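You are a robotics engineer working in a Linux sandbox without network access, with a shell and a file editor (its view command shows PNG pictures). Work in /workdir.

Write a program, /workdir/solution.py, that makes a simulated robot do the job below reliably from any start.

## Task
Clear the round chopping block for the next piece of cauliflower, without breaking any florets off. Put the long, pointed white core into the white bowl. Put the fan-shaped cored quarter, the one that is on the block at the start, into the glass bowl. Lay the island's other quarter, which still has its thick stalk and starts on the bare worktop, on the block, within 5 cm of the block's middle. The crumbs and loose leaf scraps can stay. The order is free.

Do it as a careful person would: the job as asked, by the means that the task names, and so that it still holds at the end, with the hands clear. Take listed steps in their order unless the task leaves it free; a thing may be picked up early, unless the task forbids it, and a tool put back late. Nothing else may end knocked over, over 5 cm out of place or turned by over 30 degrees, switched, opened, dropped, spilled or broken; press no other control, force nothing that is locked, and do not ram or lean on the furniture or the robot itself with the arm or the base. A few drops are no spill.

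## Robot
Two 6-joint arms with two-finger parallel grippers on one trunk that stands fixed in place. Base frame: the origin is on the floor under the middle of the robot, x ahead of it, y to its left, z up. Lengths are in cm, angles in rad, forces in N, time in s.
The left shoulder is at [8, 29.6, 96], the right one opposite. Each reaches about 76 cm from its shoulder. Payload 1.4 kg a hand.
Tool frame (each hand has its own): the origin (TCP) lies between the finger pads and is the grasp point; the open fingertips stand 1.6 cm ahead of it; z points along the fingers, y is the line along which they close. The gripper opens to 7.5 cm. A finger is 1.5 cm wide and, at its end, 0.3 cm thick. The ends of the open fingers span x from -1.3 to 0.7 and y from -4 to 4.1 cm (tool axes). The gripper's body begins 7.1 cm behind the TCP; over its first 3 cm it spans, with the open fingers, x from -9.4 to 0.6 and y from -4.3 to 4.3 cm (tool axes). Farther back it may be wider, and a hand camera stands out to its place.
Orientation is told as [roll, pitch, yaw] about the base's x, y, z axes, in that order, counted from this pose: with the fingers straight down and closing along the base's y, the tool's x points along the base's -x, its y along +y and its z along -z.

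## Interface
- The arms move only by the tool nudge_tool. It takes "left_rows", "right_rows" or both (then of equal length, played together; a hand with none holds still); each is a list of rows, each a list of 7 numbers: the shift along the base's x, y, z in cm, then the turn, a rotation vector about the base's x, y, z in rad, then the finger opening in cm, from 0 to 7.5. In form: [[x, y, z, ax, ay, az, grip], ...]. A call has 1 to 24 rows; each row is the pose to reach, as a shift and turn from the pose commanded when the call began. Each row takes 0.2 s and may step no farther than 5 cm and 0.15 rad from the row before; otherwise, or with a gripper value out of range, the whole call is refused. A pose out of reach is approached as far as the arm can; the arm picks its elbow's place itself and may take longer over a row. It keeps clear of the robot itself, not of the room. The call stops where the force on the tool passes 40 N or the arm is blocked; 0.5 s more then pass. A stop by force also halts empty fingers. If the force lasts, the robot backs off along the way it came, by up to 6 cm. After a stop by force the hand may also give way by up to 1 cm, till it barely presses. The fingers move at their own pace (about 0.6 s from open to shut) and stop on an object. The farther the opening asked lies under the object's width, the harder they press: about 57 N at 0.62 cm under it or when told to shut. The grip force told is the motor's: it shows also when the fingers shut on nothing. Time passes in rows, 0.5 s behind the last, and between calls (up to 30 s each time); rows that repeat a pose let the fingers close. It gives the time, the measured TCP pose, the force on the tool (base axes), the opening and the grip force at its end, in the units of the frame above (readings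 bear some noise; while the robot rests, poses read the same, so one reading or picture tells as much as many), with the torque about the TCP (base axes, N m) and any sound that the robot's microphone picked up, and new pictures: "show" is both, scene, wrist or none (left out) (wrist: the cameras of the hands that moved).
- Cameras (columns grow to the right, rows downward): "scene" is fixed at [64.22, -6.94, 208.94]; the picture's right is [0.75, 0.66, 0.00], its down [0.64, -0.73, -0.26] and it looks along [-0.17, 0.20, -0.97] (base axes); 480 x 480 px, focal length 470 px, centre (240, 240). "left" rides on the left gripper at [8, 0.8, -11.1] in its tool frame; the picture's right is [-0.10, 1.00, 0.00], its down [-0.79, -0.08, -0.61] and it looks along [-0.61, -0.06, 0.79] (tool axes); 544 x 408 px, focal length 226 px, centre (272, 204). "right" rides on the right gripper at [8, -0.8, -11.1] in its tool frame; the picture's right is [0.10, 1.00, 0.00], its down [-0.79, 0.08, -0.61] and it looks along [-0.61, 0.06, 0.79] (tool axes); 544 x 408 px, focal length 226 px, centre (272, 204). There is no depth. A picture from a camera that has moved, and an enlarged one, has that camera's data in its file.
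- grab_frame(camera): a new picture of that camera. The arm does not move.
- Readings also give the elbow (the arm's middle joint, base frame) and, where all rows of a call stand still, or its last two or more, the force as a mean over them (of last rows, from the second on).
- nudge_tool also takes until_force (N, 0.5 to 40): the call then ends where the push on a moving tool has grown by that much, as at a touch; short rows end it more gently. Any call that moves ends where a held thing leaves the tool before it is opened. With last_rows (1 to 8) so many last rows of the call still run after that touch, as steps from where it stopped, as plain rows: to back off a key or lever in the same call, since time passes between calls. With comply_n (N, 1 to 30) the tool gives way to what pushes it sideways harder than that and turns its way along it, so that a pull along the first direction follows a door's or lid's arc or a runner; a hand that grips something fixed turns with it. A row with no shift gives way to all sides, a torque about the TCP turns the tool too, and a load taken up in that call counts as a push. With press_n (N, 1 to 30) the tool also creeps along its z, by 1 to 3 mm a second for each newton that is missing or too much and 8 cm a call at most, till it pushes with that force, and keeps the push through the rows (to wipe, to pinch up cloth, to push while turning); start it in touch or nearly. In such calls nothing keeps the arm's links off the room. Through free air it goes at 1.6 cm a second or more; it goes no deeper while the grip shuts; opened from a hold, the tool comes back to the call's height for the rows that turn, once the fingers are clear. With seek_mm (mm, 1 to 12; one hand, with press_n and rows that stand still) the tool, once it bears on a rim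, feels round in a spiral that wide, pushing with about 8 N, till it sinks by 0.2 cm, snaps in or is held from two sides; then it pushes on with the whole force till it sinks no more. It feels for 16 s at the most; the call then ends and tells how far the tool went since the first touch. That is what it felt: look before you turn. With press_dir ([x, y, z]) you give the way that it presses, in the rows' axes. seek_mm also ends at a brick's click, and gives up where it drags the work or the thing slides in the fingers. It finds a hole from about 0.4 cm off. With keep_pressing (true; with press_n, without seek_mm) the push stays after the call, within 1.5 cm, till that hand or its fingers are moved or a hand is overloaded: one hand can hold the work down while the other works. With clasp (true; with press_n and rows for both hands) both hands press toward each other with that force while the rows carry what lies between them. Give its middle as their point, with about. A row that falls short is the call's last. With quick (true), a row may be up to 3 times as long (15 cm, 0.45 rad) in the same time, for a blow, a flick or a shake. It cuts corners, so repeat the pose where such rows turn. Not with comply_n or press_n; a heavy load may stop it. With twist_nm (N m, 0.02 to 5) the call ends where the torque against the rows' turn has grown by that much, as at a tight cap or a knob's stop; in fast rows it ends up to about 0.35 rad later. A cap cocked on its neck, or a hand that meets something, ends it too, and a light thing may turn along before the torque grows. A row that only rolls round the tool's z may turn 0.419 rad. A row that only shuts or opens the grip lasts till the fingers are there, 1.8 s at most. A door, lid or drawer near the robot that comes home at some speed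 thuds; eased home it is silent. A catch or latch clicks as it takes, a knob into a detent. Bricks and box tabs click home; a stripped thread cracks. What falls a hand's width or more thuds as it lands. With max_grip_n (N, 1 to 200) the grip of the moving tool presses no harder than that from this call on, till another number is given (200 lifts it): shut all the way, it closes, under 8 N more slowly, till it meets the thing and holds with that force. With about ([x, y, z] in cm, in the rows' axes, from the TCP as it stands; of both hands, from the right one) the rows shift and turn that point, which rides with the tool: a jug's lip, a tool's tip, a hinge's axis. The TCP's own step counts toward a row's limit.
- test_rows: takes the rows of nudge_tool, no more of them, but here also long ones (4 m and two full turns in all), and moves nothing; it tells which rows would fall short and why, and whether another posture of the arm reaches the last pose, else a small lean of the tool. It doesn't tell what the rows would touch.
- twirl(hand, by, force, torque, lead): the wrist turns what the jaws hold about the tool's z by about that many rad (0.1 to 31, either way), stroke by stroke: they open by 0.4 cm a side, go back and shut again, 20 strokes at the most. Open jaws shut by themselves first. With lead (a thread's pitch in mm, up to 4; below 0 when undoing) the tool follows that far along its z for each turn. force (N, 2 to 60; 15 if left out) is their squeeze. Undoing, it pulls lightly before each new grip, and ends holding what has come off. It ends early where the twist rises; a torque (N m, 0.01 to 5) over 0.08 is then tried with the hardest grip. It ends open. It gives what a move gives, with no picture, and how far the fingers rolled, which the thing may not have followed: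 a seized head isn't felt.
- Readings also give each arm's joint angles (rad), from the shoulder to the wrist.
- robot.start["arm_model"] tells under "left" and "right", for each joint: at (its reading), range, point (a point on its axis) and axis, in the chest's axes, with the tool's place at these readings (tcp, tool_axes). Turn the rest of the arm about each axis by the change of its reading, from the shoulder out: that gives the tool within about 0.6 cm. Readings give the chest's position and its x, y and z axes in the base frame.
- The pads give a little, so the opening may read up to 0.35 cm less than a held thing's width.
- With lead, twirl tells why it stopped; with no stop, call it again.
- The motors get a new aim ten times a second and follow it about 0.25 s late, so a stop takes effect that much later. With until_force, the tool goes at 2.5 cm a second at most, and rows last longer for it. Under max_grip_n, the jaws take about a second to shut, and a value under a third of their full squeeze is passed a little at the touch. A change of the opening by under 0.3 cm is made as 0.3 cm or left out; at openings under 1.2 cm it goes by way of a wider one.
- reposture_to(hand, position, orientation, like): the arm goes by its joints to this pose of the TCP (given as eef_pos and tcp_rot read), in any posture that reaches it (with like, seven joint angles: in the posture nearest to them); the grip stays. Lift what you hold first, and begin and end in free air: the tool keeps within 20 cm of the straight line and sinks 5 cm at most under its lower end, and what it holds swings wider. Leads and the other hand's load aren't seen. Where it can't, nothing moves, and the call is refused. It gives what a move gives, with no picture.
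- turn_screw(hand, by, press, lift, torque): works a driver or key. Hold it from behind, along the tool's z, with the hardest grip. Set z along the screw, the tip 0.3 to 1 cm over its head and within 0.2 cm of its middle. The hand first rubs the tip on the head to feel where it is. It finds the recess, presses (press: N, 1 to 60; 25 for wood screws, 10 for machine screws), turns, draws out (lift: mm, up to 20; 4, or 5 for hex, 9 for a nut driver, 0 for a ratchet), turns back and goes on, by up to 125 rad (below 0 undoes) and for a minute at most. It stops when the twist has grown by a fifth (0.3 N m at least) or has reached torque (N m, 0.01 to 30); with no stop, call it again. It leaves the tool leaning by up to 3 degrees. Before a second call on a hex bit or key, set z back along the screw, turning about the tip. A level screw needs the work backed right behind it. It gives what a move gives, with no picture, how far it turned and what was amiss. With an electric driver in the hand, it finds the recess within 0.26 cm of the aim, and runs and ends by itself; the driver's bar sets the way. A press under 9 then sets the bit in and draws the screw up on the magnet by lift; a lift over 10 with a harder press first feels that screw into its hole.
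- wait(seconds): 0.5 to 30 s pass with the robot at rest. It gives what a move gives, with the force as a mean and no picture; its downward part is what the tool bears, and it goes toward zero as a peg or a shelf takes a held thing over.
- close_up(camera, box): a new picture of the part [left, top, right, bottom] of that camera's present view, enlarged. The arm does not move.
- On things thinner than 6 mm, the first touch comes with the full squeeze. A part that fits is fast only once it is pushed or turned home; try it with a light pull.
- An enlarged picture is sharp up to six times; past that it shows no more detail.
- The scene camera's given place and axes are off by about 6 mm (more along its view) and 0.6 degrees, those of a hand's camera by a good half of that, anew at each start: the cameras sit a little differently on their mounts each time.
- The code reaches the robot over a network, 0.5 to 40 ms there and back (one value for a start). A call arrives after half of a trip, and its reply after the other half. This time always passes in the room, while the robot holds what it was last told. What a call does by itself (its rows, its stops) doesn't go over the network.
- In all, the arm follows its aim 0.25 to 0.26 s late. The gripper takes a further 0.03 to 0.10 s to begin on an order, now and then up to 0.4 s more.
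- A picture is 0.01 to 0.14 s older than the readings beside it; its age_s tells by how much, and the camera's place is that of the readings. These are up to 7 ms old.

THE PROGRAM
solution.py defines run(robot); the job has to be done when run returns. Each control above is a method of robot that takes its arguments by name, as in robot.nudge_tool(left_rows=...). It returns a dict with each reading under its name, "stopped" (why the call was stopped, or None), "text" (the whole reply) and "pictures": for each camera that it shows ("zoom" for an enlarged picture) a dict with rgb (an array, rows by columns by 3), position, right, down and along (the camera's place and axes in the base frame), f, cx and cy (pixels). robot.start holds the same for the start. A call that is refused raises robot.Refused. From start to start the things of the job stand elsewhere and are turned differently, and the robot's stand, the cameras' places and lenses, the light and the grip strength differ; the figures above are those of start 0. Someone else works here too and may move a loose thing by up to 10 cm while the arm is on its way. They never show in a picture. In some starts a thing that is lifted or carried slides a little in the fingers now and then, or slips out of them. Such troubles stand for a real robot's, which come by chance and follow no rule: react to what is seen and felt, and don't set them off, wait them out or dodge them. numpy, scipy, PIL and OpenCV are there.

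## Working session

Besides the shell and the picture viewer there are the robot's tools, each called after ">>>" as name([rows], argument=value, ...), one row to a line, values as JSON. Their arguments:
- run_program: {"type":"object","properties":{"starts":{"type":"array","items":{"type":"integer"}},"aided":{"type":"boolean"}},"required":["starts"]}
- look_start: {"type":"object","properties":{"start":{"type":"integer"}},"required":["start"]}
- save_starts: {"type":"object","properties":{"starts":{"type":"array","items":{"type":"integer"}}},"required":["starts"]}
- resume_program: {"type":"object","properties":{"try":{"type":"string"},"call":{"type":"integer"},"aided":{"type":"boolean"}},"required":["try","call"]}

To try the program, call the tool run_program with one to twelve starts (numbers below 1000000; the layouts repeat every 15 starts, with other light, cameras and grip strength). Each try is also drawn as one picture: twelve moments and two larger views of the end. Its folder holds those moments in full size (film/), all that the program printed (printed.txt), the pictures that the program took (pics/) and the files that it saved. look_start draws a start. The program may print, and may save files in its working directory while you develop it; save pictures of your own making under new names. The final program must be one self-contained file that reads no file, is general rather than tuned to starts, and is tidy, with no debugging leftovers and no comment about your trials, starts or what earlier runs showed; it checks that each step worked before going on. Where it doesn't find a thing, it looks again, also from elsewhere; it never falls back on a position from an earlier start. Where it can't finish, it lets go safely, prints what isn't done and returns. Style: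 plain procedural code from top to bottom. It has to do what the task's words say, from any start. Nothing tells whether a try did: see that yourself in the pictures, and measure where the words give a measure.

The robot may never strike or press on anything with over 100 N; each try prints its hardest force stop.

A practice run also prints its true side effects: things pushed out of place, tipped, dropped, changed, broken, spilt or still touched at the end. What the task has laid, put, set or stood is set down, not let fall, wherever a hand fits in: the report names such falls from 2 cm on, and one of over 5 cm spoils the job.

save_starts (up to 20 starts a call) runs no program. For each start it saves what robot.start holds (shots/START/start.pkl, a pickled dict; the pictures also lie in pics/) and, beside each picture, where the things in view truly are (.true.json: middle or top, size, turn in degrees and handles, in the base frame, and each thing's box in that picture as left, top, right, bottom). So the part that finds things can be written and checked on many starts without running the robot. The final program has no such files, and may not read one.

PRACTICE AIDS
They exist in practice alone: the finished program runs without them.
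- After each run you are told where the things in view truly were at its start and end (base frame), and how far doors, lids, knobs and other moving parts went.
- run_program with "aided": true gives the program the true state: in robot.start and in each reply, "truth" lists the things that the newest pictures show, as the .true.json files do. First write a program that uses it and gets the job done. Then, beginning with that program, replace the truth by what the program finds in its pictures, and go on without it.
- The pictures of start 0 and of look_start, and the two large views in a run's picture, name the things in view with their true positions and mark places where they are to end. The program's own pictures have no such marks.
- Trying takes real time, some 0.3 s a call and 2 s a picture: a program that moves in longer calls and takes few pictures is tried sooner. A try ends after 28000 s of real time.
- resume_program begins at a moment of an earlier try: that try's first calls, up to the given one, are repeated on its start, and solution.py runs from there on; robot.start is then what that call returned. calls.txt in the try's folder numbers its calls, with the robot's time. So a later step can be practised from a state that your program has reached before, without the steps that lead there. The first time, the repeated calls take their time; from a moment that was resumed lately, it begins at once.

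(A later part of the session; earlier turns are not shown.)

```bash
cd /workdir && cat p0_head.py p2_geom.py p3_vision.py
```

```text
"""Clears the chopping block: the cored quarter goes into the glass bowl, the core into the white
bowl, and the quarter with the stalk onto the middle of the block.

The world frame is the base frame as the scene camera sees it. Lengths are in cm, angles in rad,
and poses are 4 x 4 matrices. Each piece is found by fitting the outline of its shape to a picture;
the same fits tell a Kalman filter how far the hands truly lie from their readings.
"""
from itertools import product
from types import SimpleNamespace

import cv2
import numpy as np
from scipy import ndimage
from scipy.spatial import ConvexHull, cKDTree
from scipy.spatial.transform import Rotation

WORKTOP = 91.4
BLOCK_TOP = 99.2
BLOCK_RADIUS = 20.1
# The inside of either bowl, from its middle to the edge of its lip: radius and height.
BOWL_RADII = np.array([0.0, 4.0, 5.4, 6.6, 7.6, 8.3, 8.9, 9.4, 10.4])
BOWL_HEIGHTS = WORKTOP + np.array([0.9, 0.9, 1.5, 2.8, 4.6, 6.6, 8.6, 9.3, 9.3])
BOWLS = ("glass bowl", "white bowl")
VESSELS = ("block",) + BOWLS
GOALS = {"cored quarter": "glass bowl", "stalk quarter": "block", "core": "white bowl"}

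SIDES = {"left": 1, "right": -1}
CELL = 0.3
OPEN = 7.5
OPENINGS = {"cored quarter": OPEN, "core": 6.0, "stalk quarter": OPEN}
GRIP_FORCE = 28
PUSH_LENGTH = 4
# How far each piece's weight pulls the soft arm down.
SAGS = {"cored quarter": 1.8, "core": 1.2, "stalk quarter": 2.0}
# Joints, alike for both arms: yaw, shoulder, elbow, wrist pitch, wrist swing, roll.
LOWEST = np.array([-1.7, -1.5, 0.48, -1.53, -1.45, -2.05])
HIGHEST = np.array([1.7, 2.05, 3.05, 1.53, 1.45, 2.05])

# What the filter estimates: joint offsets, shifts of the hand cameras on their mounts, the shift
# from the base frame to the world frame, and a correction to the pose of the piece in work.
JOINTS = {"left": slice(0, 6), "right": slice(6, 12)}
MOUNT = {"left": slice(12, 15), "right": slice(15, 18)}
SHIFT = slice(18, 21)
PIECE = slice(21, 27)
JOINT_SPREAD = np.radians([1.5, 1.5, 1.5, 3.0, 3.0, 3.5])


# ---------------------------------------------------------------- geometry

def unit(vectors):
    return vectors / (np.linalg.norm(vectors, axis=-1, keepdims=True) + 1e-12)


def pose(position=(0, 0, 0), turn=(0, 0, 0)):
    """Poses from positions and rotation vectors."""
    position, turn = np.broadcast_arrays(np.array(position, float), np.array(turn, float))
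    poses = np.tile(np.eye(4), position.shape[:-1] + (1, 1))
    poses[..., :3, :3] = Rotation.from_rotvec(turn.reshape(-1, 3).copy()).as_matrix().reshape(turn.shape + (3,))
    poses[..., :3, 3] = position
    return poses


def apply(poses, points):
    return points @ np.swapaxes(poses[..., :3, :3], -1, -2) + poses[..., None, :3, 3]


def nudged(poses, step):
    """The poses shifted by step[:3] and turned on the spot by step[3:]."""
    step = np.array(step, float)
    moved = pose(turn=step[..., 3:]) @ poses
    moved[..., :3, 3] = poses[..., :3, 3] + step[..., :3]
    return moved


def backed(tools, distance):
    """The tool poses drawn back along the fingers."""
    return tools @ pose((0, 0, -distance))


def withdrawn(name, tools, distance):
    """The tool poses drawn away from a piece: along the fingers, and from the core upward as well."""
    way = unit([0, 0, float(name == "core")] - tools[..., :3, 2])
    return pose(distance * way) @ tools


def step_between(start, end):
    shift = end[..., :3, 3] - start[..., :3, 3]
    turn = end[..., :3, :3] @ np.swapaxes(start[..., :3, :3], -1, -2)
    return np.concatenate([shift, Rotation.from_matrix(turn.reshape(-1, 3, 3)).as_rotvec().reshape(shift.shape)], -1)


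def directions(count):
    """Unit vectors spread evenly over the sphere."""
    z = 1 - (2 * np.arange(count) + 1) / count
    angle = 2.39996 * np.arange(count)
    return np.c_[np.sqrt(1 - z * z) * np.cos(angle), np.sqrt(1 - z * z) * np.sin(angle), z]


def piece_mesh(name):
    """Corners and outward triangles of a piece, whose whole surface faces away from its centre."""
    corners = np.array(SURFACES[name].replace(",", " ").split(), float).reshape(-1, 3) / 10
    rays = unit(corners / ([1, 3, 1] if name == "core" else 1))
    faces = ConvexHull(rays).simplices
    return corners, np.where(np.linalg.det(rays[faces])[:, None] > 0, faces, faces[:, ::-1])


def finger_mesh():
    """The sides of the open fingers that a hand camera sees, in the tool frame."""
    edge = np.array([[0.87, 5.7, -4.73], [0.87, 4.35, -1.48], [0.76, 3.93, 1.38], [0.15, 3.9, 2.1],
                     [-0.85, 3.74, 1.17], [-4.38, 3.99, -2.3]])
    fan = np.array([[5, k, k + 1] for k in range(4)])
    return np.vstack([edge, edge * [1, -1, 1]]), np.vstack([fan, fan[:, ::-1] + 6])


# ---------------------------------------------------------------- arms

TOOL_AXES = pose(turn=(0, np.pi / 2, 0))
WRIST_TO_TOOL = TOOL_AXES @ pose((4.4, 0, 16.64))
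UPPER_ARM, FOREARM, FOREARM_BEND, WRIST_LINK = 26.4, 25.224, 0.2402, 7.4


def forward(hand, joints):
    """The tool's pose, and the places of shoulder, elbow and wrist."""
    yaw, lift, bend, nod, swing, roll = np.moveaxis(joints, -1, 0)
    fore = lift + bend - np.pi / 2
    tilts = np.stack([0 * lift, lift - np.pi / 2, fore - FOREARM_BEND, fore + nod], -1)
    lengths = [2, UPPER_ARM, FOREARM, WRIST_LINK]
    out = np.cumsum(lengths * np.cos(tilts), -1)
    up = -np.cumsum(lengths * np.sin(tilts), -1)
    chain = np.stack([out * np.cos(yaw)[..., None], out * np.sin(yaw)[..., None], up], -1)
    chain += [6, 30 * SIDES[hand], 96]
    wrist = pose(chain[..., 3, :])
    for angle, axis in ((yaw, 2), (fore + nod, 1), (swing, 2), (roll, 0)):
        wrist = wrist @ pose(turn=angle[..., None] * np.eye(3)[axis])
    return wrist @ WRIST_TO_TOOL, chain[..., :3, :]


def inverse(hand, tool):
    """The joints for a tool pose; out of reach, the elbow's angle lies beyond its limit."""
    wrist = tool @ np.linalg.inv(WRIST_TO_TOOL)
    x, y, z = np.moveaxis(wrist[..., :3, 3] - [6, 30 * SIDES[hand], 96], -1, 0)
    yaw = np.arctan2(y, x)
    axes = pose(turn=yaw[..., None] * [0, 0, -1]) @ wrist
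    pitch, roll = np.arctan2(-axes[..., 2, 0], axes[..., 0, 0]), np.arctan2(-axes[..., 1, 2], axes[..., 1, 1])
    swing = np.arcsin(np.clip(axes[..., 1, 0], -1, 1))
    out, up = np.hypot(x, y) - 2 - WRIST_LINK * np.cos(pitch), z + WRIST_LINK * np.sin(pitch)
    cosine = (out ** 2 + up ** 2 - UPPER_ARM ** 2 - FOREARM ** 2) / (2 * UPPER_ARM * FOREARM)
    fold = np.arccos(np.clip(cosine, -1, 1))
    lift = np.arctan2(out, up) - np.arctan2(FOREARM * np.sin(fold), UPPER_ARM + FOREARM * np.cos(fold))
    bend = fold + FOREARM_BEND - np.maximum(cosine - 1, 0)
    return np.stack([yaw, lift, bend, pitch - lift - bend + np.pi / 2, swing, roll], -1)


def joint_room(joints):
    return np.minimum(joints - LOWEST, HIGHEST - joints).min(-1)


def read_pose(job, hand):
    turn = Rotation.from_euler("xyz", job.reading[hand + "_tcp_rot"]) * Rotation.from_rotvec([0, np.pi, 0])
    return pose(job.reading[hand + "_eef_pos"], turn.as_rotvec())


def read_joints(job, hand):
    return inverse(hand, read_pose(job, hand))


def true_pose(job, hand, joints=None, state=None):
    """Where the tool is in the world when the joints read so."""
    joints = read_joints(job, hand) if joints is None else joints
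    state = job.state if state is None else state
    return pose(state[SHIFT]) @ forward(hand, joints + state[JOINTS[hand]])[0]


def joints_for(job, hand, tool):
    """What the joints read when the tool has this pose in the world."""
    return inverse(hand, pose(-job.state[SHIFT]) @ tool) - job.state[JOINTS[hand]]


def gripper_balls(opening):
    """Balls (x, y, z, radius) that fill the gripper and its camera, in the tool frame."""
    balls = [(x, side * (opening / 2 + radius), z, radius)
             for z, radius, back, count in ((1.4, 0.15, -0.7, 2), (0.3, 0.22, -1.8, 3), (-1.2, 0.42, -3.3, 3),
                                            (-2.7, 0.72, -4.9, 4), (-4.1, 1.05, -6.7, 4), (-5.4, 1.35, -9.4, 5))
             for x in np.linspace(0.7 - radius, back + radius, count) for side in (-1, 1)]
    balls += [(x, y, -7.3, 1.3) for x in (-8.3, -5.7, -3.2, -0.7) for y in (-3.1, 0, 3.1)]
    balls += [(-4.4, 0, -10.5, 3.2), (-4.4, 0, -13.5, 3.2), (-4.4, 0, -17, 3.8), (-4.4, 0, -20, 3.8),
              (1.5, 0, -12, 1.2), (4.5, 0, -12, 1.2), (8.4, 0, -12, 2.4)]
    return np.array(balls)


def arm_balls(job, hand, joints, opening=OPEN):
    """Centres in the world, and radii, of balls that fill the gripper and the forearm."""
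    tool, chain = forward(hand, joints + job.state[JOINTS[hand]])
    gripper = gripper_balls(opening)
    share = np.linspace(0, 1, 7)[:, None]
    forearm = chain[..., 1:2, :] * (1 - share) + chain[..., 2:3, :] * share
    centres = np.concatenate([apply(tool, gripper[:, :3]), forearm], -2) + job.state[SHIFT]
    return centres, np.r_[gripper[:, 3], np.full(len(share), 4.8)]


# ---------------------------------------------------------------- fitting outlines

def camera_pose(picture):
    axes = np.column_stack([picture["right"], picture["down"], picture["along"]])
    return pose(picture["position"], Rotation.from_matrix(axes).as_rotvec())


def pixels(picture, points):
    """Where points, given in the camera's frame, show in the picture."""
    return picture["f"] * points[..., :2] / np.maximum(points[..., 2:], 1) + [picture["cx"] - 0.5, picture["cy"] - 0.5]


def sample(image, places):
    flat = places.reshape(len(places), -1, 2).astype(np.float32)
    return cv2.remap(image, flat, None, cv2.INTER_LINEAR, borderMode=cv2.BORDER_REPLICATE).reshape(places.shape[:-1])


def log_colours(picture):
    return np.moveaxis(np.log(picture["rgb"].astype(np.float32) + 12), -1, 0)


def paleness(picture):
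    """High on cauliflower, low on wood and in the dark."""
    red, green, blue = log_colours(picture)
    return 0.6 * blue + 0.8 * green - red


def outline(picture, mesh, placed, screens=np.zeros((0, 4)), count=130):
    """Points along the outline of a mesh that is placed in the camera's frame, with their outward
    normals in the picture. Screens are balls that may hide it."""
    corners = apply(placed, mesh[0])
    flat = pixels(picture, corners)
    faces = mesh[1][np.linalg.det(corners[mesh[1]]) < 0]
    starts, ends = faces.ravel(), np.roll(faces, -1, 1).ravel()
    rim = ~np.isin(starts * len(corners) + ends, ends * len(corners) + starts)
    starts, ends = starts[rim], ends[rim]
    along = flat[ends] - flat[starts]
    lengths = np.r_[0, np.cumsum(np.linalg.norm(along, axis=1))]
    marks = np.interp((np.arange(count) + 0.5) / count * lengths[-1], lengths, np.arange(len(lengths)))
    edge, share = np.minimum(marks.astype(int), len(starts) - 1), (marks % 1)[:, None]
    points = corners[starts[edge]] * (1 - share) + corners[ends[edge]] * share
    normals = unit(along[edge, ::-1] * [-1, 1])
    places = pixels(picture, points)
    height, width = picture["rgb"].shape[:2]
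    covered = np.zeros((height, width), np.float32)
    for triangle in np.int32(np.clip(flat[faces], -5000, 5000) * 8):
        cv2.fillConvexPoly(covered, triangle, 1, shift=3)
    seen = sample(covered, places + 2.5 * normals) < 0.5
    seen &= ((places > 4) & (places < [width - 5, height - 5])).all(1)
    reach = unit(points) @ screens[:, :3].T
    aside = (screens[:, :3] ** 2).sum(1) - reach ** 2
    before = (reach > 2) & (reach < np.linalg.norm(points, axis=1)[:, None])
    seen &= ~(before & (aside < np.maximum(screens[:, 3], 0.7) ** 2)).any(1)
    return points[seen], normals[seen]


def falloff(image, places, normals, gap):
    return sample(image, places - gap * normals) - sample(image, places + gap * normals)


def contrast(image, places, normals, gap):
    """From 0 to 1: how clearly the image falls off along the normals here. A rise counts less."""
    drop = falloff(image, places, normals, gap)
    drop = np.maximum(drop, -0.4 * drop)
    return drop / (drop + 0.1)


def pixel_rates(picture, points, centre):
    """How the points' pixels move with a step of the thing that they belong to."""
    steps = np.concatenate([np.tile(np.eye(3), (len(points), 1, 1)), np.cross(np.eye(3), (points - centre)[:, None])], 1)
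    return (pixels(picture, points[:, None] + 1e-3 * steps) - pixels(picture, points)[:, None]) * 1e3


def refine(picture, image, mesh, placed, expected, prior, screens):
    """Draws the outline onto the nearest edges of the image. Returns the pose, its covariance and
    the share of the outline that then lies on an edge."""
    for window in (0.6, 0.45, 0.3, 0.22, 0.16, 0.16):
        points, normals = outline(picture, mesh, placed, screens)
        if len(points) < 25:
            return placed, prior, 0
        scale = picture["f"] / placed[2, 3]
        offsets = np.linspace(-2, 2, 41) * window
        places = pixels(picture, points)[:, None] + scale * offsets[:, None] * normals[:, None]
        strength = contrast(image, places, normals[:, None], max(1.2, 0.08 * scale))
        best = (strength / (1 - strength) * np.exp(-(offsets / window) ** 2 / 3)).argmax(1)
        misses, strength = offsets[best], strength[np.arange(len(best)), best]
        weights = strength ** 2 / (1 + (1.5 * misses / window) ** 2) ** 2 / 0.15 ** 2
        rates = (pixel_rates(picture, points, placed[:3, 3]) * normals[:, None]).sum(-1) / scale
        covariance = np.linalg.inv(np.linalg.inv(prior) + rates.T * weights @ rates)
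        pull = rates.T @ (weights * misses) - np.linalg.solve(prior, step_between(expected, placed))
        placed = nudged(placed, covariance @ pull)
    return placed, covariance, np.mean((strength > 0.33) & (np.abs(misses) < 0.2))


def fit(picture, image, mesh, expected, prior, screens):
    """Tries many poses that the prior allows and refines the most promising ones."""
    points, normals = outline(picture, mesh, expected, screens)
    if len(points) < 25:
        return expected, prior, 0
    scale = picture["f"] / expected[2, 3]
    draws = np.random.default_rng(0).normal(size=(12000, 6))
    steps = 1.2 * draws @ np.linalg.cholesky(prior).T
    moves = np.tensordot(steps, pixel_rates(picture, points, expected[:3, 3]), (1, 1))
    soft = cv2.GaussianBlur(image, (0, 0), 0.15 * scale)
    scores = contrast(soft, pixels(picture, points) + moves, normals, 0.3 * scale).mean(1) - 0.002 * (draws ** 2).sum(1)
    results = []
    for _ in range(3):
        best = scores.argmax()
        results.append(refine(picture, image, mesh, nudged(expected, steps[best]), expected, prior, screens))
        scores[np.abs(moves - moves[best]).mean((1, 2)) < 0.4 * scale] -= 1
    return max(results, key=lambda result: result[2])


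def screens_for(job, view, name):
    """Balls for the arms and the other pieces, in the frame of a camera."""
    balls = [np.column_stack(arm_balls(job, hand, read_joints(job, hand), job.reading[hand + "_width"])) for hand in SIDES]
    balls += [np.column_stack([apply(placed, 0.87 * job.meshes[other][0]), np.ones(len(job.meshes[other][0]))])
              for other, placed in job.pieces.items() if other != name]
    balls = np.vstack(balls)
    return np.column_stack([apply(np.linalg.inv(view), balls[:, :3]), balls[:, 3]])


# ---------------------------------------------------------------- the filter

def turned_covariance(covariance, by):
    turn = np.kron(np.eye(2), by[:3, :3])
    return turn @ covariance @ turn.T


def set_piece(job, name, placed, covariance):
    """Starts the estimate of the piece in work afresh."""
    job.pieces[name] = placed
    job.covariance[PIECE] = job.covariance[:, PIECE] = 0
    job.covariance[PIECE, PIECE] = covariance


def loosen(job, part, spread):
    job.covariance[part, part] += np.diag(np.square(spread))


def update(job, picture, image, mesh, in_view, screens, slack):
    """Fits the mesh about its expected pose, in_view(state), and corrects the state by the fit.
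    If that fits badly, the piece is allowed to have moved by the slack, a covariance.
    Returns the pose in the camera's frame, or None if too little of the outline was found."""
    expected = in_view(job.state)
    trials = np.array([in_view(job.state + step) for step in 1e-4 * np.eye(len(job.state))])
    rates = step_between(expected, trials).T / 1e-4
    best, least = None, 0.6
    for extra in (0, slack, 6 * slack):
        before = job.covariance.copy()
        before[PIECE, PIECE] += extra
        prior = rates @ before @ rates.T + 1e-6 * np.eye(6)
        placed, covariance, share = fit(picture, image, mesh, expected, prior, screens)
        if share > least:
            best, least = (before, prior, placed, covariance), share + 0.06
        if least > 0.92 or not np.any(slack):
            break
    if best is None:
        return None
    before, prior, placed, covariance = best
    gain = before @ rates.T @ np.linalg.inv(prior)
    job.state = job.state + gain @ step_between(expected, placed)
    job.state[PIECE] = 0
    job.covariance = before - gain @ (prior - covariance) @ gain.T
    return placed


def allow_for_play(job, hand):
    """The joint offsets change a little as the arm moves."""
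    joints = read_joints(job, hand)
    moved = min(np.linalg.norm(joints - job.last_joints[hand]), 1)
    loosen(job, JOINTS[hand], JOINT_SPREAD * (0.05 + 0.3 * np.sqrt(moved)))
    job.last_joints[hand] = joints


def calibrate_camera(job, hand, picture):
    """Finds how the camera sits on its mount from the open fingers."""
    def in_view(state):
        return np.linalg.inv(pose(state[MOUNT[hand]]) @ job.mounts[hand])

    darkness = -0.5 * log_colours(picture)[0]
    update(job, picture, darkness, finger_mesh(), in_view, np.zeros((0, 4)), 0)


def look(job, hand, name, held=False):
    """Corrects the estimates by a picture of the piece from the hand. Tells whether it was seen.
    A piece may have been pushed along its support or, if held, have slid or swung about the pads."""
    picture = job.robot.grab_frame(camera=hand)["pictures"][hand]
    joints = read_joints(job, hand)
    allow_for_play(job, hand)

    def camera(state):
        carrier = np.eye(4) if held else true_pose(job, hand, joints, state)
        return carrier @ pose(state[MOUNT[hand]]) @ job.mounts[hand]

    def in_view(state):
        return np.linalg.inv(camera(state)) @ nudged(job.in_hand if held else job.pieces[name], state[PIECE])

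    screens = screens_for(job, true_pose(job, hand) @ job.mounts[hand], name)
    if held:
        swing = np.r_[np.cross([0, 1, 0], job.in_hand[:3, 3]), 0, 1, 0]
        slack = np.diag(np.square([0.4, 0.3, 0.4, 0.08, 0.05, 0.08])) + 0.15 ** 2 * np.outer(swing, swing)
        job.covariance[PIECE] = job.covariance[:, PIECE] = 0
        job.covariance[PIECE, PIECE] = 0.3 * slack
    else:
        slack = np.diag(np.square([0.4, 0.4, 0.1, 0.03, 0.03, 0.1]))
        job.covariance[PIECE, PIECE] += 0.03 * slack
    placed = update(job, picture, paleness(picture), job.meshes[name], in_view, screens, slack)
    if placed is not None and held:
        job.in_hand = camera(job.state) @ placed
    elif placed is not None:
        job.pieces[name] = camera(job.state) @ placed
    return placed is not None


# ---------------------------------------------------------------- finding things on the island

def overview(job, camera):
    """A picture to search in, with the camera's place in the world."""
    picture = dict(job.robot.grab_frame(camera=camera)["pictures"][camera], camera=camera)
    if camera in SIDES:
        view = true_pose(job, camera) @ pose(job.state[MOUNT[camera]]) @ job.mounts[camera]
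        picture.update(zip(("right", "down", "along", "position"), view[:3].T))
    return picture


def close_up(job, picture, point, radius):
    """The scene picture enlarged around a point. A hand's picture is near enough as it is."""
    if picture["camera"] in SIDES:
        return picture
    local = apply(np.linalg.inv(camera_pose(picture)), point[None])[0]
    half = picture["f"] * radius / local[2]
    middle = np.clip(pixels(picture, local), half, np.array(picture["rgb"].shape[1::-1]) - half)
    box = np.r_[middle - half, middle + half].astype(int).tolist()
    return job.robot.close_up(camera="scene", box=box)["pictures"]["zoom"]


def from_above(picture, image, height, margin=0):
    """The image redrawn on a level plane over the reach of the arms, and the places of its cells."""
    x, y = np.meshgrid(np.arange(22 - margin, 100 + margin, CELL), np.arange(-80 - margin, 80 + margin, CELL), indexing="ij")
    places = np.dstack([x, y, np.full_like(x, height)])
    source = pixels(picture, apply(np.linalg.inv(camera_pose(picture)), places)).astype(np.float32)
    return cv2.remap(image, source, None, cv2.INTER_LINEAR, borderValue=np.nan), places[..., :2]


def find_edge(picture):
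    """The x at which the island begins, by the step from the dark floor to the light worktop."""
    light, places = from_above(picture, log_colours(picture)[1], WORKTOP)
    rise = np.nan_to_num(np.clip(light[3:] - light[:-3], 0, 0.3)).mean(1)
    return places[rise.argmax() + 1, 0, 0] if rise.max() > 0.1 else -np.inf


def find_circle(picture, name, around, within):
    """The middle of the block or of a bowl, within this distance around a place, by the change of
    colour across its rim, and how clearly it shows: over 1 where that is beyond doubt."""
    height, radius, gap, least, response = {
        "block": (BLOCK_TOP, BLOCK_RADIUS, 0.6, 0.35, lambda inner, on, outer: (inner - outer) / 0.25),
        "white bowl": (100.5, 10.25, 0.8, 0.45, lambda inner, on, outer: (outer - inner) / 0.4),
        "glass bowl": (100.8, 9.9, 0.9, 0.19, lambda inner, on, outer: (np.minimum(inner, outer) - on) / 0.2)}[name]
    red, _, blue = log_colours(picture)
    border = int((radius + gap) / CELL) + 2
    brown, places = from_above(picture, cv2.GaussianBlur(red - blue, (0, 0), 0.6), height, border * CELL)
    rows, columns = np.array(brown.shape) - 2 * border
    score = 0
    for angle in np.linspace(0, 2 * np.pi, 72, endpoint=False):
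        corners = border + np.outer([radius - gap, radius, radius + gap], [np.cos(angle), np.sin(angle)]) / CELL
        bands = [brown[i:i + rows, j:j + columns] for i, j in np.round(corners).astype(int)]
        score = score + np.nan_to_num(np.clip(response(*bands), 0, 1)) / 72
    places = places[border:-border, border:-border]
    score = cv2.GaussianBlur(score, (0, 0), 1.5) * (np.linalg.norm(places - around, axis=2) < within)
    return places[np.unravel_index(score.argmax(), score.shape)], score.max() / least


def find_vessels(job, picture, within=np.inf):
    """Looks for the block and the bowls, which may be partly hidden, within this distance of where
    they were. Returns the names of those seen."""
    seen = set()
    for name in VESSELS:
        place, clarity = find_circle(picture, name, job.places.get(name, 0), within)
        if name in job.places and clarity > 0.5 and np.linalg.norm(place - job.places[name]) < 1:
            seen.add(name)
        elif clarity > 1:
            job.places[name] = place
            seen.add(name)
    return seen


def pale_spots(job, picture):
    """Middles and inner radii of the patches that are less red than the wood, outside the white bowl."""
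    red, green, _ = log_colours(picture)
    pale, places = from_above(picture, cv2.GaussianBlur(green - red, (0, 0), 0.7), BLOCK_TOP)
    from_block, from_bowl = (np.linalg.norm(places - job.places[name], axis=2) for name in ("block", "white bowl"))
    on_block = from_block < BLOCK_RADIUS - 0.5
    on_worktop = (from_bowl > 12) & (from_bowl < 22) & ~on_block
    wood = np.where(on_block, np.nanmedian(pale[on_block]), np.nanmedian(pale[on_worktop]))
    white = np.nanmedian(pale[from_bowl < 8])
    mask = (pale > wood + 0.45 * (white - wood)) & (from_bowl > 11) & (places[..., 0] > job.edge + 2)
    labels, _ = ndimage.label(ndimage.binary_fill_holes(ndimage.binary_opening(mask, iterations=2)))
    small = [False] + [max(part.stop - part.start for part in box) * CELL < 35 for box in ndimage.find_objects(labels)]
    depth = cv2.GaussianBlur(ndimage.distance_transform_edt(np.array(small)[labels]) * CELL, (0, 0), 1)
    peaks = (depth == ndimage.maximum_filter(depth, 17)) & (depth > 0.8)
    return [(np.r_[place, BLOCK_TOP], radius) for place, radius in zip(places[peaks], depth[peaks])]


def clutter(job, picture):
    """The places that don't show the block's bare top, as a tree to look up the distance to them."""
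    pale, places = from_above(picture, cv2.GaussianBlur(paleness(picture), (0, 0), 0.7), BLOCK_TOP)
    on_block = np.linalg.norm(places - job.places["block"], axis=2) < BLOCK_RADIUS
    return cKDTree(places[~(on_block & (pale < np.nanmedian(pale[on_block]) + 0.28))])


def is_filled(job, picture, bowl, spots):
    """Whether a piece lies in the bowl: it shows pale in the glass one and greenish in the white one."""
    if bowl == "glass bowl":
        return any(radius > 2.4 and np.linalg.norm(spot[:2] - job.places[bowl]) < 7 for spot, radius in spots)
    _, green, blue = log_colours(picture)
    tint, places = from_above(picture, cv2.GaussianBlur(green - blue, (0, 0), 0.7), 96)
    radius = np.linalg.norm(places - job.places[bowl], axis=2)
    return (tint[radius < 7.5] > np.nanmedian(tint[radius < 9]) + 0.06).sum() * CELL ** 2 > 4


def rest_turns(corners):
    """Turns that bring the piece near each of the ways in which it can lie."""
    downs = directions(160)
    heights = (downs @ corners.T).max(1)
    lowest_near = np.where(downs @ downs.T > 0.88, heights, np.inf).min(1)
    downs = downs[heights < lowest_near + 0.25]
    return pose(turn=unit(np.cross(downs, [0, 0, -1])) * np.arccos(-downs[:, 2:]))


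def pale_share(picture, image, mesh, placed):
    """The share of the mesh's picture that is paler than what lies around it."""
    points, normals = outline(picture, mesh, placed)
    if len(points) < 25:
        return 0
    around = sample(image, pixels(picture, points) + 0.7 * picture["f"] / placed[2, 3] * normals)
    return np.mean(sample(image, pixels(picture, apply(placed, 0.8 * mesh[0]))) > np.median(around) + 0.08)


def match_piece(job, picture, name, spot, turns, tilt_spread):
    """The best fit of a piece that lies about this spot in one of the turns, at any yaw: its pose
    in the world, the pose's covariance and the share of its outline that was found."""
    view, mesh, image = camera_pose(picture), job.meshes[name], paleness(picture)
    to_view, ray = np.linalg.inv(view), spot - view[:3, 3]
    scale = picture["f"] / np.linalg.norm(ray)
    soft = cv2.GaussianBlur(image, (0, 0), 0.2 * scale)
    shifts = np.mgrid[-4.8:5:0.4, -4.8:5:0.4].reshape(2, -1).T
    floor = ground(job, spot[:2])
    floor = floor if floor == BLOCK_TOP else ground(job, (spot + ray * (96 - spot[2]) / ray[2])[:2])
    trials = []
    for turn in turns:
        height = floor - apply(turn, mesh[0])[:, 2].min()
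        for yaw in np.linspace(0, 2 * np.pi, 30, endpoint=False):
            placed = to_view @ pose(spot + ray * (height - spot[2]) / ray[2], (0, 0, yaw)) @ turn
            points, normals = outline(picture, mesh, placed, count=70)
            drops = falloff(soft, pixels(picture, points) + scale * shifts[:, None], normals, 0.45 * scale)
            scores = np.clip(drops, -0.3, 0.5).sum(1)
            shift = view[:3, :2] @ shifts[scores.argmax()]
            trials.append((scores.max() / max(len(points), 50), pose(shift - ray * shift[2] / ray[2]) @ view @ placed))
    prior = turned_covariance(np.diag(np.square([0.5, 0.5, 0.15, tilt_spread, tilt_spread, 0.12])), to_view)
    screens = screens_for(job, view, name)
    best = sorted(trials, key=lambda trial: -trial[0])[:3 + len(turns) // 3]
    placed, covariance, share = max((fit(picture, image, mesh, to_view @ placed, prior, screens) for _, placed in best),
                                    key=lambda result: result[2])
    share *= min(pale_share(picture, image, mesh, placed) / 0.8, 1)
    return view @ placed, turned_covariance(covariance, view), share


def find_piece(job, picture, name, spots):
    """Looks for the piece at the pale spots of its size, the likeliest first."""
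    last = job.last_seen.get(name)
    smallest, largest = (0.8, 2.9) if name == "core" else (2.0, 6.5)
    spots = [spot for spot, radius in spots if smallest < radius < largest
             and all(np.linalg.norm(spot[:2] - other[:2, 3]) > 5 for other in job.pieces.values())
             and np.linalg.norm(spot[:2] - job.places["glass bowl"]) > 10.5]
    if last is None:
        spots.sort(key=lambda spot: abs(np.linalg.norm(spot[:2] - job.places["block"]) - 28 * (name == "stalk quarter")))
    else:
        spots.sort(key=lambda spot: np.linalg.norm(spot[:2] - last[:2, 3]))
    pictures, results = {}, [(None, None, 0)]
    for turns, tilt_spread, handicap in (([np.eye(4)], 0.035, 0), (rest_turns(job.meshes[name][0]), 0.15, 0.06)):
        for index, spot in enumerate(spots[:3]):
            if results[-1][2] < 0.85:
                if index not in pictures:
                    pictures[index] = close_up(job, picture, spot, 12)
                placed, covariance, share = match_piece(job, pictures[index], name, spot, turns, tilt_spread)
                results.append((placed, covariance, share - handicap))
    placed, covariance, share = max(results, key=lambda result: result[2])
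    if share > 0.68:
        if last is not None and np.linalg.norm(placed[:2, 3] - last[:2, 3]) > 3:
            job.failed[name] = []
        job.pieces[name] = job.last_seen[name] = placed
        job.doubts[name] = covariance + np.diag(np.square([0.15, 0.15, 0.1, 0.01, 0.01, 0.01]))
```

```bash
cd /workdir && cat p4_plan.py
```

```text
# ---------------------------------------------------------------- planning

def ground(job, places, widen=0.0):
    """The height of the worktop, the block or a bowl's inside at these places."""
    height = np.where(np.linalg.norm(places - job.places["block"], axis=-1) < BLOCK_RADIUS, BLOCK_TOP, WORKTOP)
    for bowl in BOWLS:
        radius = np.linalg.norm(places - job.places[bowl], axis=-1) + widen
        height = np.maximum(height, np.interp(radius, BOWL_RADII, BOWL_HEIGHTS, right=WORKTOP))
    return height


def distance_table(radii, heights, foot):
    """Signed distances to a round solid on the worktop, by radius and by height over 80 cm, in mm steps.
    Its top has this profile, and its side narrows down to the radius of its foot."""
    radius, height = np.mgrid[0:50:0.1, 80:140:0.1]
    side = radii[-1] - (radii[-1] - foot) * ((heights[-1] - height) / (heights[-1] - WORKTOP))
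    solid = (height < np.interp(radius, radii, heights, right=WORKTOP)) & (radius < side) | (height < WORKTOP)
    return 0.1 * (ndimage.distance_transform_edt(~solid) - ndimage.distance_transform_edt(solid))


def clearance(job, centres, radii, ignore=None):
    """The least gap between the balls and the room, the pieces and the robot's trunk."""
    height = centres[..., 2]
    gaps = np.minimum(np.maximum(job.edge - centres[..., 0], height - WORKTOP), np.maximum(centres[..., 0] - 12, height - 100))
    for name in job.places.keys() & VESSELS:
        radius = np.linalg.norm(centres[..., :2] - job.places[name], axis=-1)
        cells = np.minimum(10 * radius + 0.5, 499).astype(int), np.clip(10 * height - 799.5, 0, 599).astype(int)
        gaps = np.minimum(gaps, job.tables[name][cells])
    normals = directions(60).T
    for name, placed in job.pieces.items():
        if name != ignore:
            near = np.linalg.norm(centres - placed[:3, 3], axis=-1) < 20
            extents = (apply(placed, job.meshes[name][0]) @ normals).max(0)
            gaps[near] = np.minimum(gaps[near], (centres[near] @ normals - extents).max(-1))
    return (gaps - radii).min(-1)


def arm_clearance(job, hand, joints, opening, ignore=None):
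    """The arm's clearance, less a margin that grows with the distance from the fingertips."""
    centres, radii = arm_balls(job, hand, joints, opening)
    fingertips = centres[..., :4, :].mean(-2, keepdims=True)
    margins = np.minimum(0.11 * np.linalg.norm(centres - fingertips, axis=-1) - 0.45, 1.0)
    return clearance(job, centres, radii + margins, ignore)


def shortfall(value, wanted):
    """From 0 where the value is as wanted to 1 where it is 0, and steeply on from there."""
    lack = np.maximum(1 - value / wanted, 0)
    return lack ** 2 + 10 * np.maximum(lack - 1, 0)


def grasp_distance(first, second):
    """How much two poses differ, a radian counting as 5 cm."""
    return np.linalg.norm(step_between(first, second) * [1, 1, 1, 5, 5, 5], axis=-1)


def tool_pose(position, closing, ahead):
    closing = unit(closing)
    ahead = unit(ahead - closing * (ahead @ closing))
    return pose(position, Rotation.from_matrix(np.column_stack([np.cross(closing, ahead), closing, ahead])).as_rotvec())


def quarter_grasps(job, name):
    """Tool poses in the world that pinch a quarter, with the width that they grip and their cost."""
    for row in np.array(GRASPS[name]):
        tool = job.pieces[name] @ tool_pose(row[:3] / 10, row[3:6], row[6:9])
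        for angle in np.linspace(-row[9], row[9], 2 * int(row[9] / 4) + 1):
            turn = pose(PAD_POINTS[name], (0, np.radians(angle), 0)) @ pose(-PAD_POINTS[name])
            yield tool @ turn, row[10] / 10, row[11] + 0.5 * (angle / row[9]) ** 2


def core_grasps(job, name):
    """The same for the core: across its thick end, with the lower fingertip down at its support and
    the rest of the hand above the scraps, and rather with its tip on the camera's side, so that it
    can be stood on the bottom of the bowl."""
    placed = job.pieces[name]
    station, yaw, tilt, side, slant = np.array(list(product(
        (-1.9, -1.3, -0.7), (-0.2, -0.1, 0, 0.1, 0.2), np.arange(-0.6, 0.61, 0.12), (0, np.pi), np.arange(-0.75, 0.76, 0.15)))).T[..., None]
    heading = np.arctan2(placed[1, 1], placed[0, 1])
    tools = (pose(placed[:3, 3] + station * placed[:3, 1], (heading + yaw) * [0, 0, 1]) @ pose(turn=(np.pi + tilt) * [1, 0, 0])
             @ pose(turn=slant * [0, 1, 0]) @ pose(turn=side * [0, 0, 1]) @ pose((0, 0, -1)))
    section = apply(placed, CORE_SECTION + [0, -1.3, 0])
    across = apply(np.linalg.inv(tools), section)[..., 1]
    tools = tools @ pose(np.outer(across.max(1) + across.min(1), [0, 0.5, 0]))
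    upward = unit([0, 0, 1] - tools[:, :3, 1] * tools[:, 2:3, 1])

    def height_of(balls):
        return (apply(tools, balls[:, :3])[..., 2] - balls[:, 3]).min(1, keepdims=True) - section[:, 2].min()

    tools[:, :3, 3] -= upward * (height_of(gripper_balls(3.3)[:4]) - 0.1) / upward[:, 2:]
    gripper = gripper_balls(OPENINGS[name])
    over_scraps = height_of(gripper[gripper[:, 2] < -4]) - 0.8
    costs = (station + 1.3) ** 2 + (yaw / 0.15) ** 2 + (tilt / 0.5) ** 4 + slant ** 2 + 3 * (side > 0)
    costs += 2 * shortfall(over_scraps, 1.2)
    return zip(tools, np.ptp(across, axis=1), costs[:, 0])


def twisting(name, tools, placed):
    """A cost for the torque with which the piece's weight would turn it between the fingers."""
    lever = np.cross(placed[..., :3, 3] - tools[..., :3, 3], tools[..., :3, 1])[..., 2]
    return (0.03 if name == "core" else 0.4) * lever ** 2


def grasps_of(job, name):
    """Arrays of the piece's grasps in its own frame, of their widths and of their costs."""
    tools, widths, costs = map(np.array, zip(*(core_grasps if name == "core" else quarter_grasps)(job, name)))
    return np.linalg.inv(job.pieces[name]) @ tools, widths, costs


def pick_costs(job, hand, name, placed, grasps):
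    """How awkward it is for the arm to bring the hand to each of these grasps and lift the piece.
    At the core, the fingertips are meant to brush its support."""
    tools = placed @ grasps
    lowest = pose((0, 0, 1.2 * (name == "core"))) @ tools
    joints = joints_for(job, hand, np.array([lowest, backed(tools, 3), backed(tools, 6), pose((0, 0, 2)) @ tools]))
    room, gap = joint_room(joints).min(0), arm_clearance(job, hand, joints, OPENINGS[name], name).min(0)
    stretch = max(np.linalg.norm(placed[:2, 3] - [6, 30 * SIDES[hand]]) - 40, 0)
    costs = 3 * shortfall(room, 0.22) + 3 * shortfall(gap, 0.8) + twisting(name, tools, placed) + 0.02 * stretch
    for failed in job.failed[name]:
        costs += 1.5 * (grasp_distance(grasps, failed) < 2.8)
    return np.where((room > 0.03) & (gap > 0), costs, np.inf)


def minimise(costs_of, spread, count, rounds):
    """Differential evolution from a cloud of this spread. Returns the best vector and its cost."""
    rng = np.random.default_rng(0)
    crowd = spread * rng.normal(size=(8 * count, len(spread)))
    costs = costs_of(crowd)
    for _ in range(rounds):
        order = np.argsort(costs)[:count]
        crowd, costs = crowd[order], costs[order]
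        towards = rng.choice(crowd[:count // 4], count) - crowd
        trials = crowd + rng.uniform(0.2, 0.9, (count, 1)) * (towards + rng.permutation(crowd) - rng.permutation(crowd))
        new_costs = costs_of(trials)
        better = new_costs < costs
        crowd[better], costs[better] = trials[better], new_costs[better]
    return crowd[costs.argmin()], costs.min()


def plan_release(job, hand, name, in_hand, goal, effort=1):
    """The tool pose in which to set the piece down at the goal, and its cost: the piece is to
    touch down low, with room for the hand."""
    corners, lying, target, in_bowl = job.meshes[name][0], job.last_seen[name], job.places[goal], goal in BOWLS
    base = np.array([6, 30 * SIDES[hand]])
    swing = job.swings.get(goal, np.arctan2(*(target - base)[::-1]) - np.arctan2(*(lying[:2, 3] - base)[::-1]))
    start, floor = nudged(lying, np.r_[target - lying[:2, 3], 0, 0, 0, swing]), ground(job, target)
    tilt_weight = 25 if not in_bowl else 0 if name == "core" else 2

    def set_down(steps):
        placed = nudged(start, steps)
        points, fall = apply(placed, corners), np.maximum(steps[:, 2] - 1, 0)
        rise = (ground(job, points[..., :2], 0.4) - points[..., 2]).max(1) + fall
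        placed[:, 2, 3] += rise
        return placed, placed @ np.linalg.inv(in_hand), points[..., 2].min(1) + rise, fall

    def costs_of(steps):
        placed, tools, bottom, fall = set_down(steps)
        on_the_way = [withdrawn(name, tools, way) for way in (0, 3, 6)] + [pose((0, 0, 2)) @ tools]
        joints = joints_for(job, hand, np.array(on_the_way))
        tilt = np.arccos(np.clip(placed[:, 2, :3] @ lying[2, :3], -1, 1))
        return (1.5 * (bottom - floor) + 0.3 * (placed[:, 2, 3] - floor) + 4 * fall + tilt_weight * tilt ** 2
                + twisting(name, tools, placed) + (0.1 if in_bowl else 0.4) * (steps[:, :2] ** 2).sum(1)
                + 4 * shortfall(joint_room(joints).min(0) - 0.03, 0.17)
                + 8 * shortfall(arm_clearance(job, hand, joints[:3], OPENINGS[name], name).min(0), 1.0))

    spread = [2.5, 2.5, 1, 0.9, 0.9, 0.9] if in_bowl else [0.7, 0.7, 0, 0.15, 0.15, 0.6 * (goal not in job.swings)]
    step, cost = minimise(costs_of, np.array(spread), 80 * effort, 50 if in_bowl else 15)
    return set_down(step[None])[1][0], cost


def plan_transfer(job, name, goal, hands, favoured=None, limit=40):
    """The cheapest way for one of the hands to bring the piece to the goal; None if there is none."""
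    grasps, widths, own_costs = grasps_of(job, name)
    if favoured is not None:
        own_costs = own_costs - 1.5 * (grasp_distance(grasps, favoured) < 1.2)
    best = SimpleNamespace(name=None, cost=limit)
    for hand in hands:
        costs = own_costs + pick_costs(job, hand, name, job.pieces[name], grasps)
        for _ in range(20):
            index = costs.argmin()
            if costs[index] > best.cost:
                break
            release, more = plan_release(job, hand, name, np.linalg.inv(grasps[index]), goal)
            if costs[index] + more < best.cost:
                best = SimpleNamespace(name=name, goal=goal, hand=hand, grasp=grasps[index], width=widths[index],
                                       release=release, cost=costs[index] + more, release_cost=more)
            costs[grasp_distance(grasps, grasps[index]) < 1.5] = np.inf
    return best if best.name else None


def plan_relay(job, name, limit):
    """A move by the hand that is far from the goal to a bare place on the block, from which the
    near hand can take the piece on; None unless both moves together cost less than the limit."""
    lay, corners = job.pieces[name], job.meshes[name][0]
    near, far = sorted(SIDES, key=lambda hand: -SIDES[hand] * job.places[GOALS[name]][1])
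    grasps, _, own_costs = grasps_of(job, name)
    far_costs = own_costs + pick_costs(job, far, name, lay, grasps)
    if far_costs.min() > limit:
        return None
    giving, taking = np.argsort(far_costs)[:300:2], np.argsort(own_costs)[:1500][::1 + len(grasps) // 1000]
    rng, rise = np.random.default_rng(0), BLOCK_TOP - apply(lay, corners)[:, 2].min()
    best, least = np.r_[job.places["block"], 0], limit
    for breadth, count in (([12, 12, 0.8], 500), ([1, 1, 0.15], 80)):
        x, y, swing = (best + breadth * rng.normal(size=(40 * count, 3))).T
        poses = nudged(lay, np.column_stack(np.broadcast_arrays(x - lay[0, 3], y - lay[1, 3], rise, 0, 0, swing)))
        room = job.clutter.query(apply(poses, corners[::3])[..., :2])[0].min(1)
        for index in np.flatnonzero((room > 1) & (ground(job, poses[:, :2, 3]) == BLOCK_TOP))[:count]:
            cost = (8 * shortfall(room[index], 3.5)
                    + (far_costs[giving] + pick_costs(job, far, name, poses[index], grasps[giving])).min()
                    + (own_costs[taking] + pick_costs(job, near, name, poses[index], grasps[taking])).min())
            if cost < least:
                best, least = np.array([x[index], y[index], swing[index]]), cost
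    job.places["relay"], job.swings["relay"] = best[:2], best[2]
    plan = plan_transfer(job, name, "relay", [far], limit=limit) if least < limit else None
    if plan is None:
        return None
    job.pieces[name] = job.last_seen[name] = plan.release @ np.linalg.inv(plan.grasp)
    onward = plan_transfer(job, name, GOALS[name], [near], limit=limit - plan.cost)
    job.pieces[name] = job.last_seen[name] = lay
    return plan if onward else None


def plan_push(job, name, limit):
    """For a piece that is hard to get at: the turn that frees it, and a level line along which shut
    fingers push at one of its ends to turn it so. None unless that and the pick cost less than the limit."""
    lay, (grasps, _, own_costs) = job.pieces[name], grasps_of(job, name)
    turns = np.arange(-1.5, 1.6, 0.2)
    turn_costs = [min((own_costs + pick_costs(job, hand, name, turned, grasps)).min() for hand in SIDES)
                  for turned in nudged(lay, np.outer(turns, np.eye(6)[5]))] + 2 * np.abs(turns)
    turn = turns[turn_costs.argmin()]
    heading, pitch, roll = np.mgrid[-1.6:1.7:0.2, 0.4:1.3:0.15, -1.2:1.3:0.4].reshape(3, -1, 1)
    frames = pose(lay[:3, 3], heading * [0, 0, 1])
    corners = apply(np.linalg.inv(frames) @ lay, job.meshes[name][0])
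    lever = -np.sign(turn) * 0.65 * (-np.sign(turn) * corners[..., 1]).max(1)
    front = np.where(np.abs(corners[..., 1] - lever[:, None]) < 1.5, corners[..., 0], 0).min(1)
    tools = frames @ pose(np.c_[front - 0.5, lever, 0.5 + 0 * lever], (np.pi / 2 + pitch) * [0, 1, 0])
    tools = tools @ pose((0, 0, -1.6), roll * [0, 0, 1])
    line = np.array([pose(way * frames[:, :3, 0]) @ tools for way in (-3, 0, PUSH_LENGTH)])
    best = SimpleNamespace(name=None, cost=limit)
    for hand in SIDES:
        joints = joints_for(job, hand, line)
        gaps = np.minimum(arm_clearance(job, hand, joints, 0, name).min(0), arm_clearance(job, hand, joints[0], 0))
        costs = 3 * shortfall(joint_room(joints).min(0), 0.3) + 6 * shortfall(gaps, 2) - 0.3 * np.abs(lever)
        costs = np.where(gaps > 0.3, costs + turn_costs.min() + 4, np.inf)
        index = costs.argmin()
        if costs[index] < best.cost:
            best = SimpleNamespace(name=name, goal=None, hand=hand, grasp=np.linalg.inv(lay) @ tools[index],
                                   way=frames[index, :3, 0], turn=turn, cost=costs[index])
    return best if best.name else None


def raised(job, hand, tool, rise):
    """Joints for the tool this much higher, tipped up and drawn in as far as the arm needs for it."""
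    outward = unit((tool[:3, 3] - [6, 30 * SIDES[hand], 0]) * [1, 1, 0])
    tips, pulls = np.mgrid[0:1.3:0.04, 0:8:1.0].reshape(2, -1, 1)
    steps = np.hstack([[0, 0, rise] - pulls * outward, tips * np.cross(outward, [0, 0, 1])])
    joints = joints_for(job, hand, nudged(tool, steps))
    wanted = np.clip(joint_room(joints_for(job, hand, tool)), 0.02 + 0.01 * rise, 0.15)
    return joints[np.argmin(tips[:, 0] + 0.15 * pulls[:, 0] + 100 * np.maximum(wanted - joint_room(joints), 0))]


def plan_path(job, hand, goal, carried=None):
    """Joint corners of the lowest clear way to the goal's joints: up, across and down."""
    start = read_joints(job, hand)
    ends = true_pose(job, hand, np.array([start, goal]))
    best, best_lack = None, np.inf
    for height in np.arange(ends[:, 2, 3].min(), 128, 1.5):
        rises = np.maximum(height - ends[:, 2, 3], 0)
        corners = np.array([start, raised(job, hand, ends[0], rises[0]), raised(job, hand, ends[1], rises[1]), goal])
        joints = np.linspace(corners[:-1], corners[1:], 16, axis=1)
        gaps = arm_clearance(job, hand, joints, job.opening[hand], carried)
        if carried:
            points = apply(true_pose(job, hand, joints) @ job.in_hand, job.meshes[carried][0])
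            gaps = np.minimum(gaps, clearance(job, points, 0, carried))
        wanted = np.array([min(gaps[0, 0], 2) - 0.3, 2.2, min(gaps[2, -1], 2) - 0.3])
        lack = np.maximum(wanted - gaps.min(1), 0).sum()
        if lack < best_lack - 0.05:
            best, best_lack = corners, lack
        if lack == 0:
            break
    return best
```

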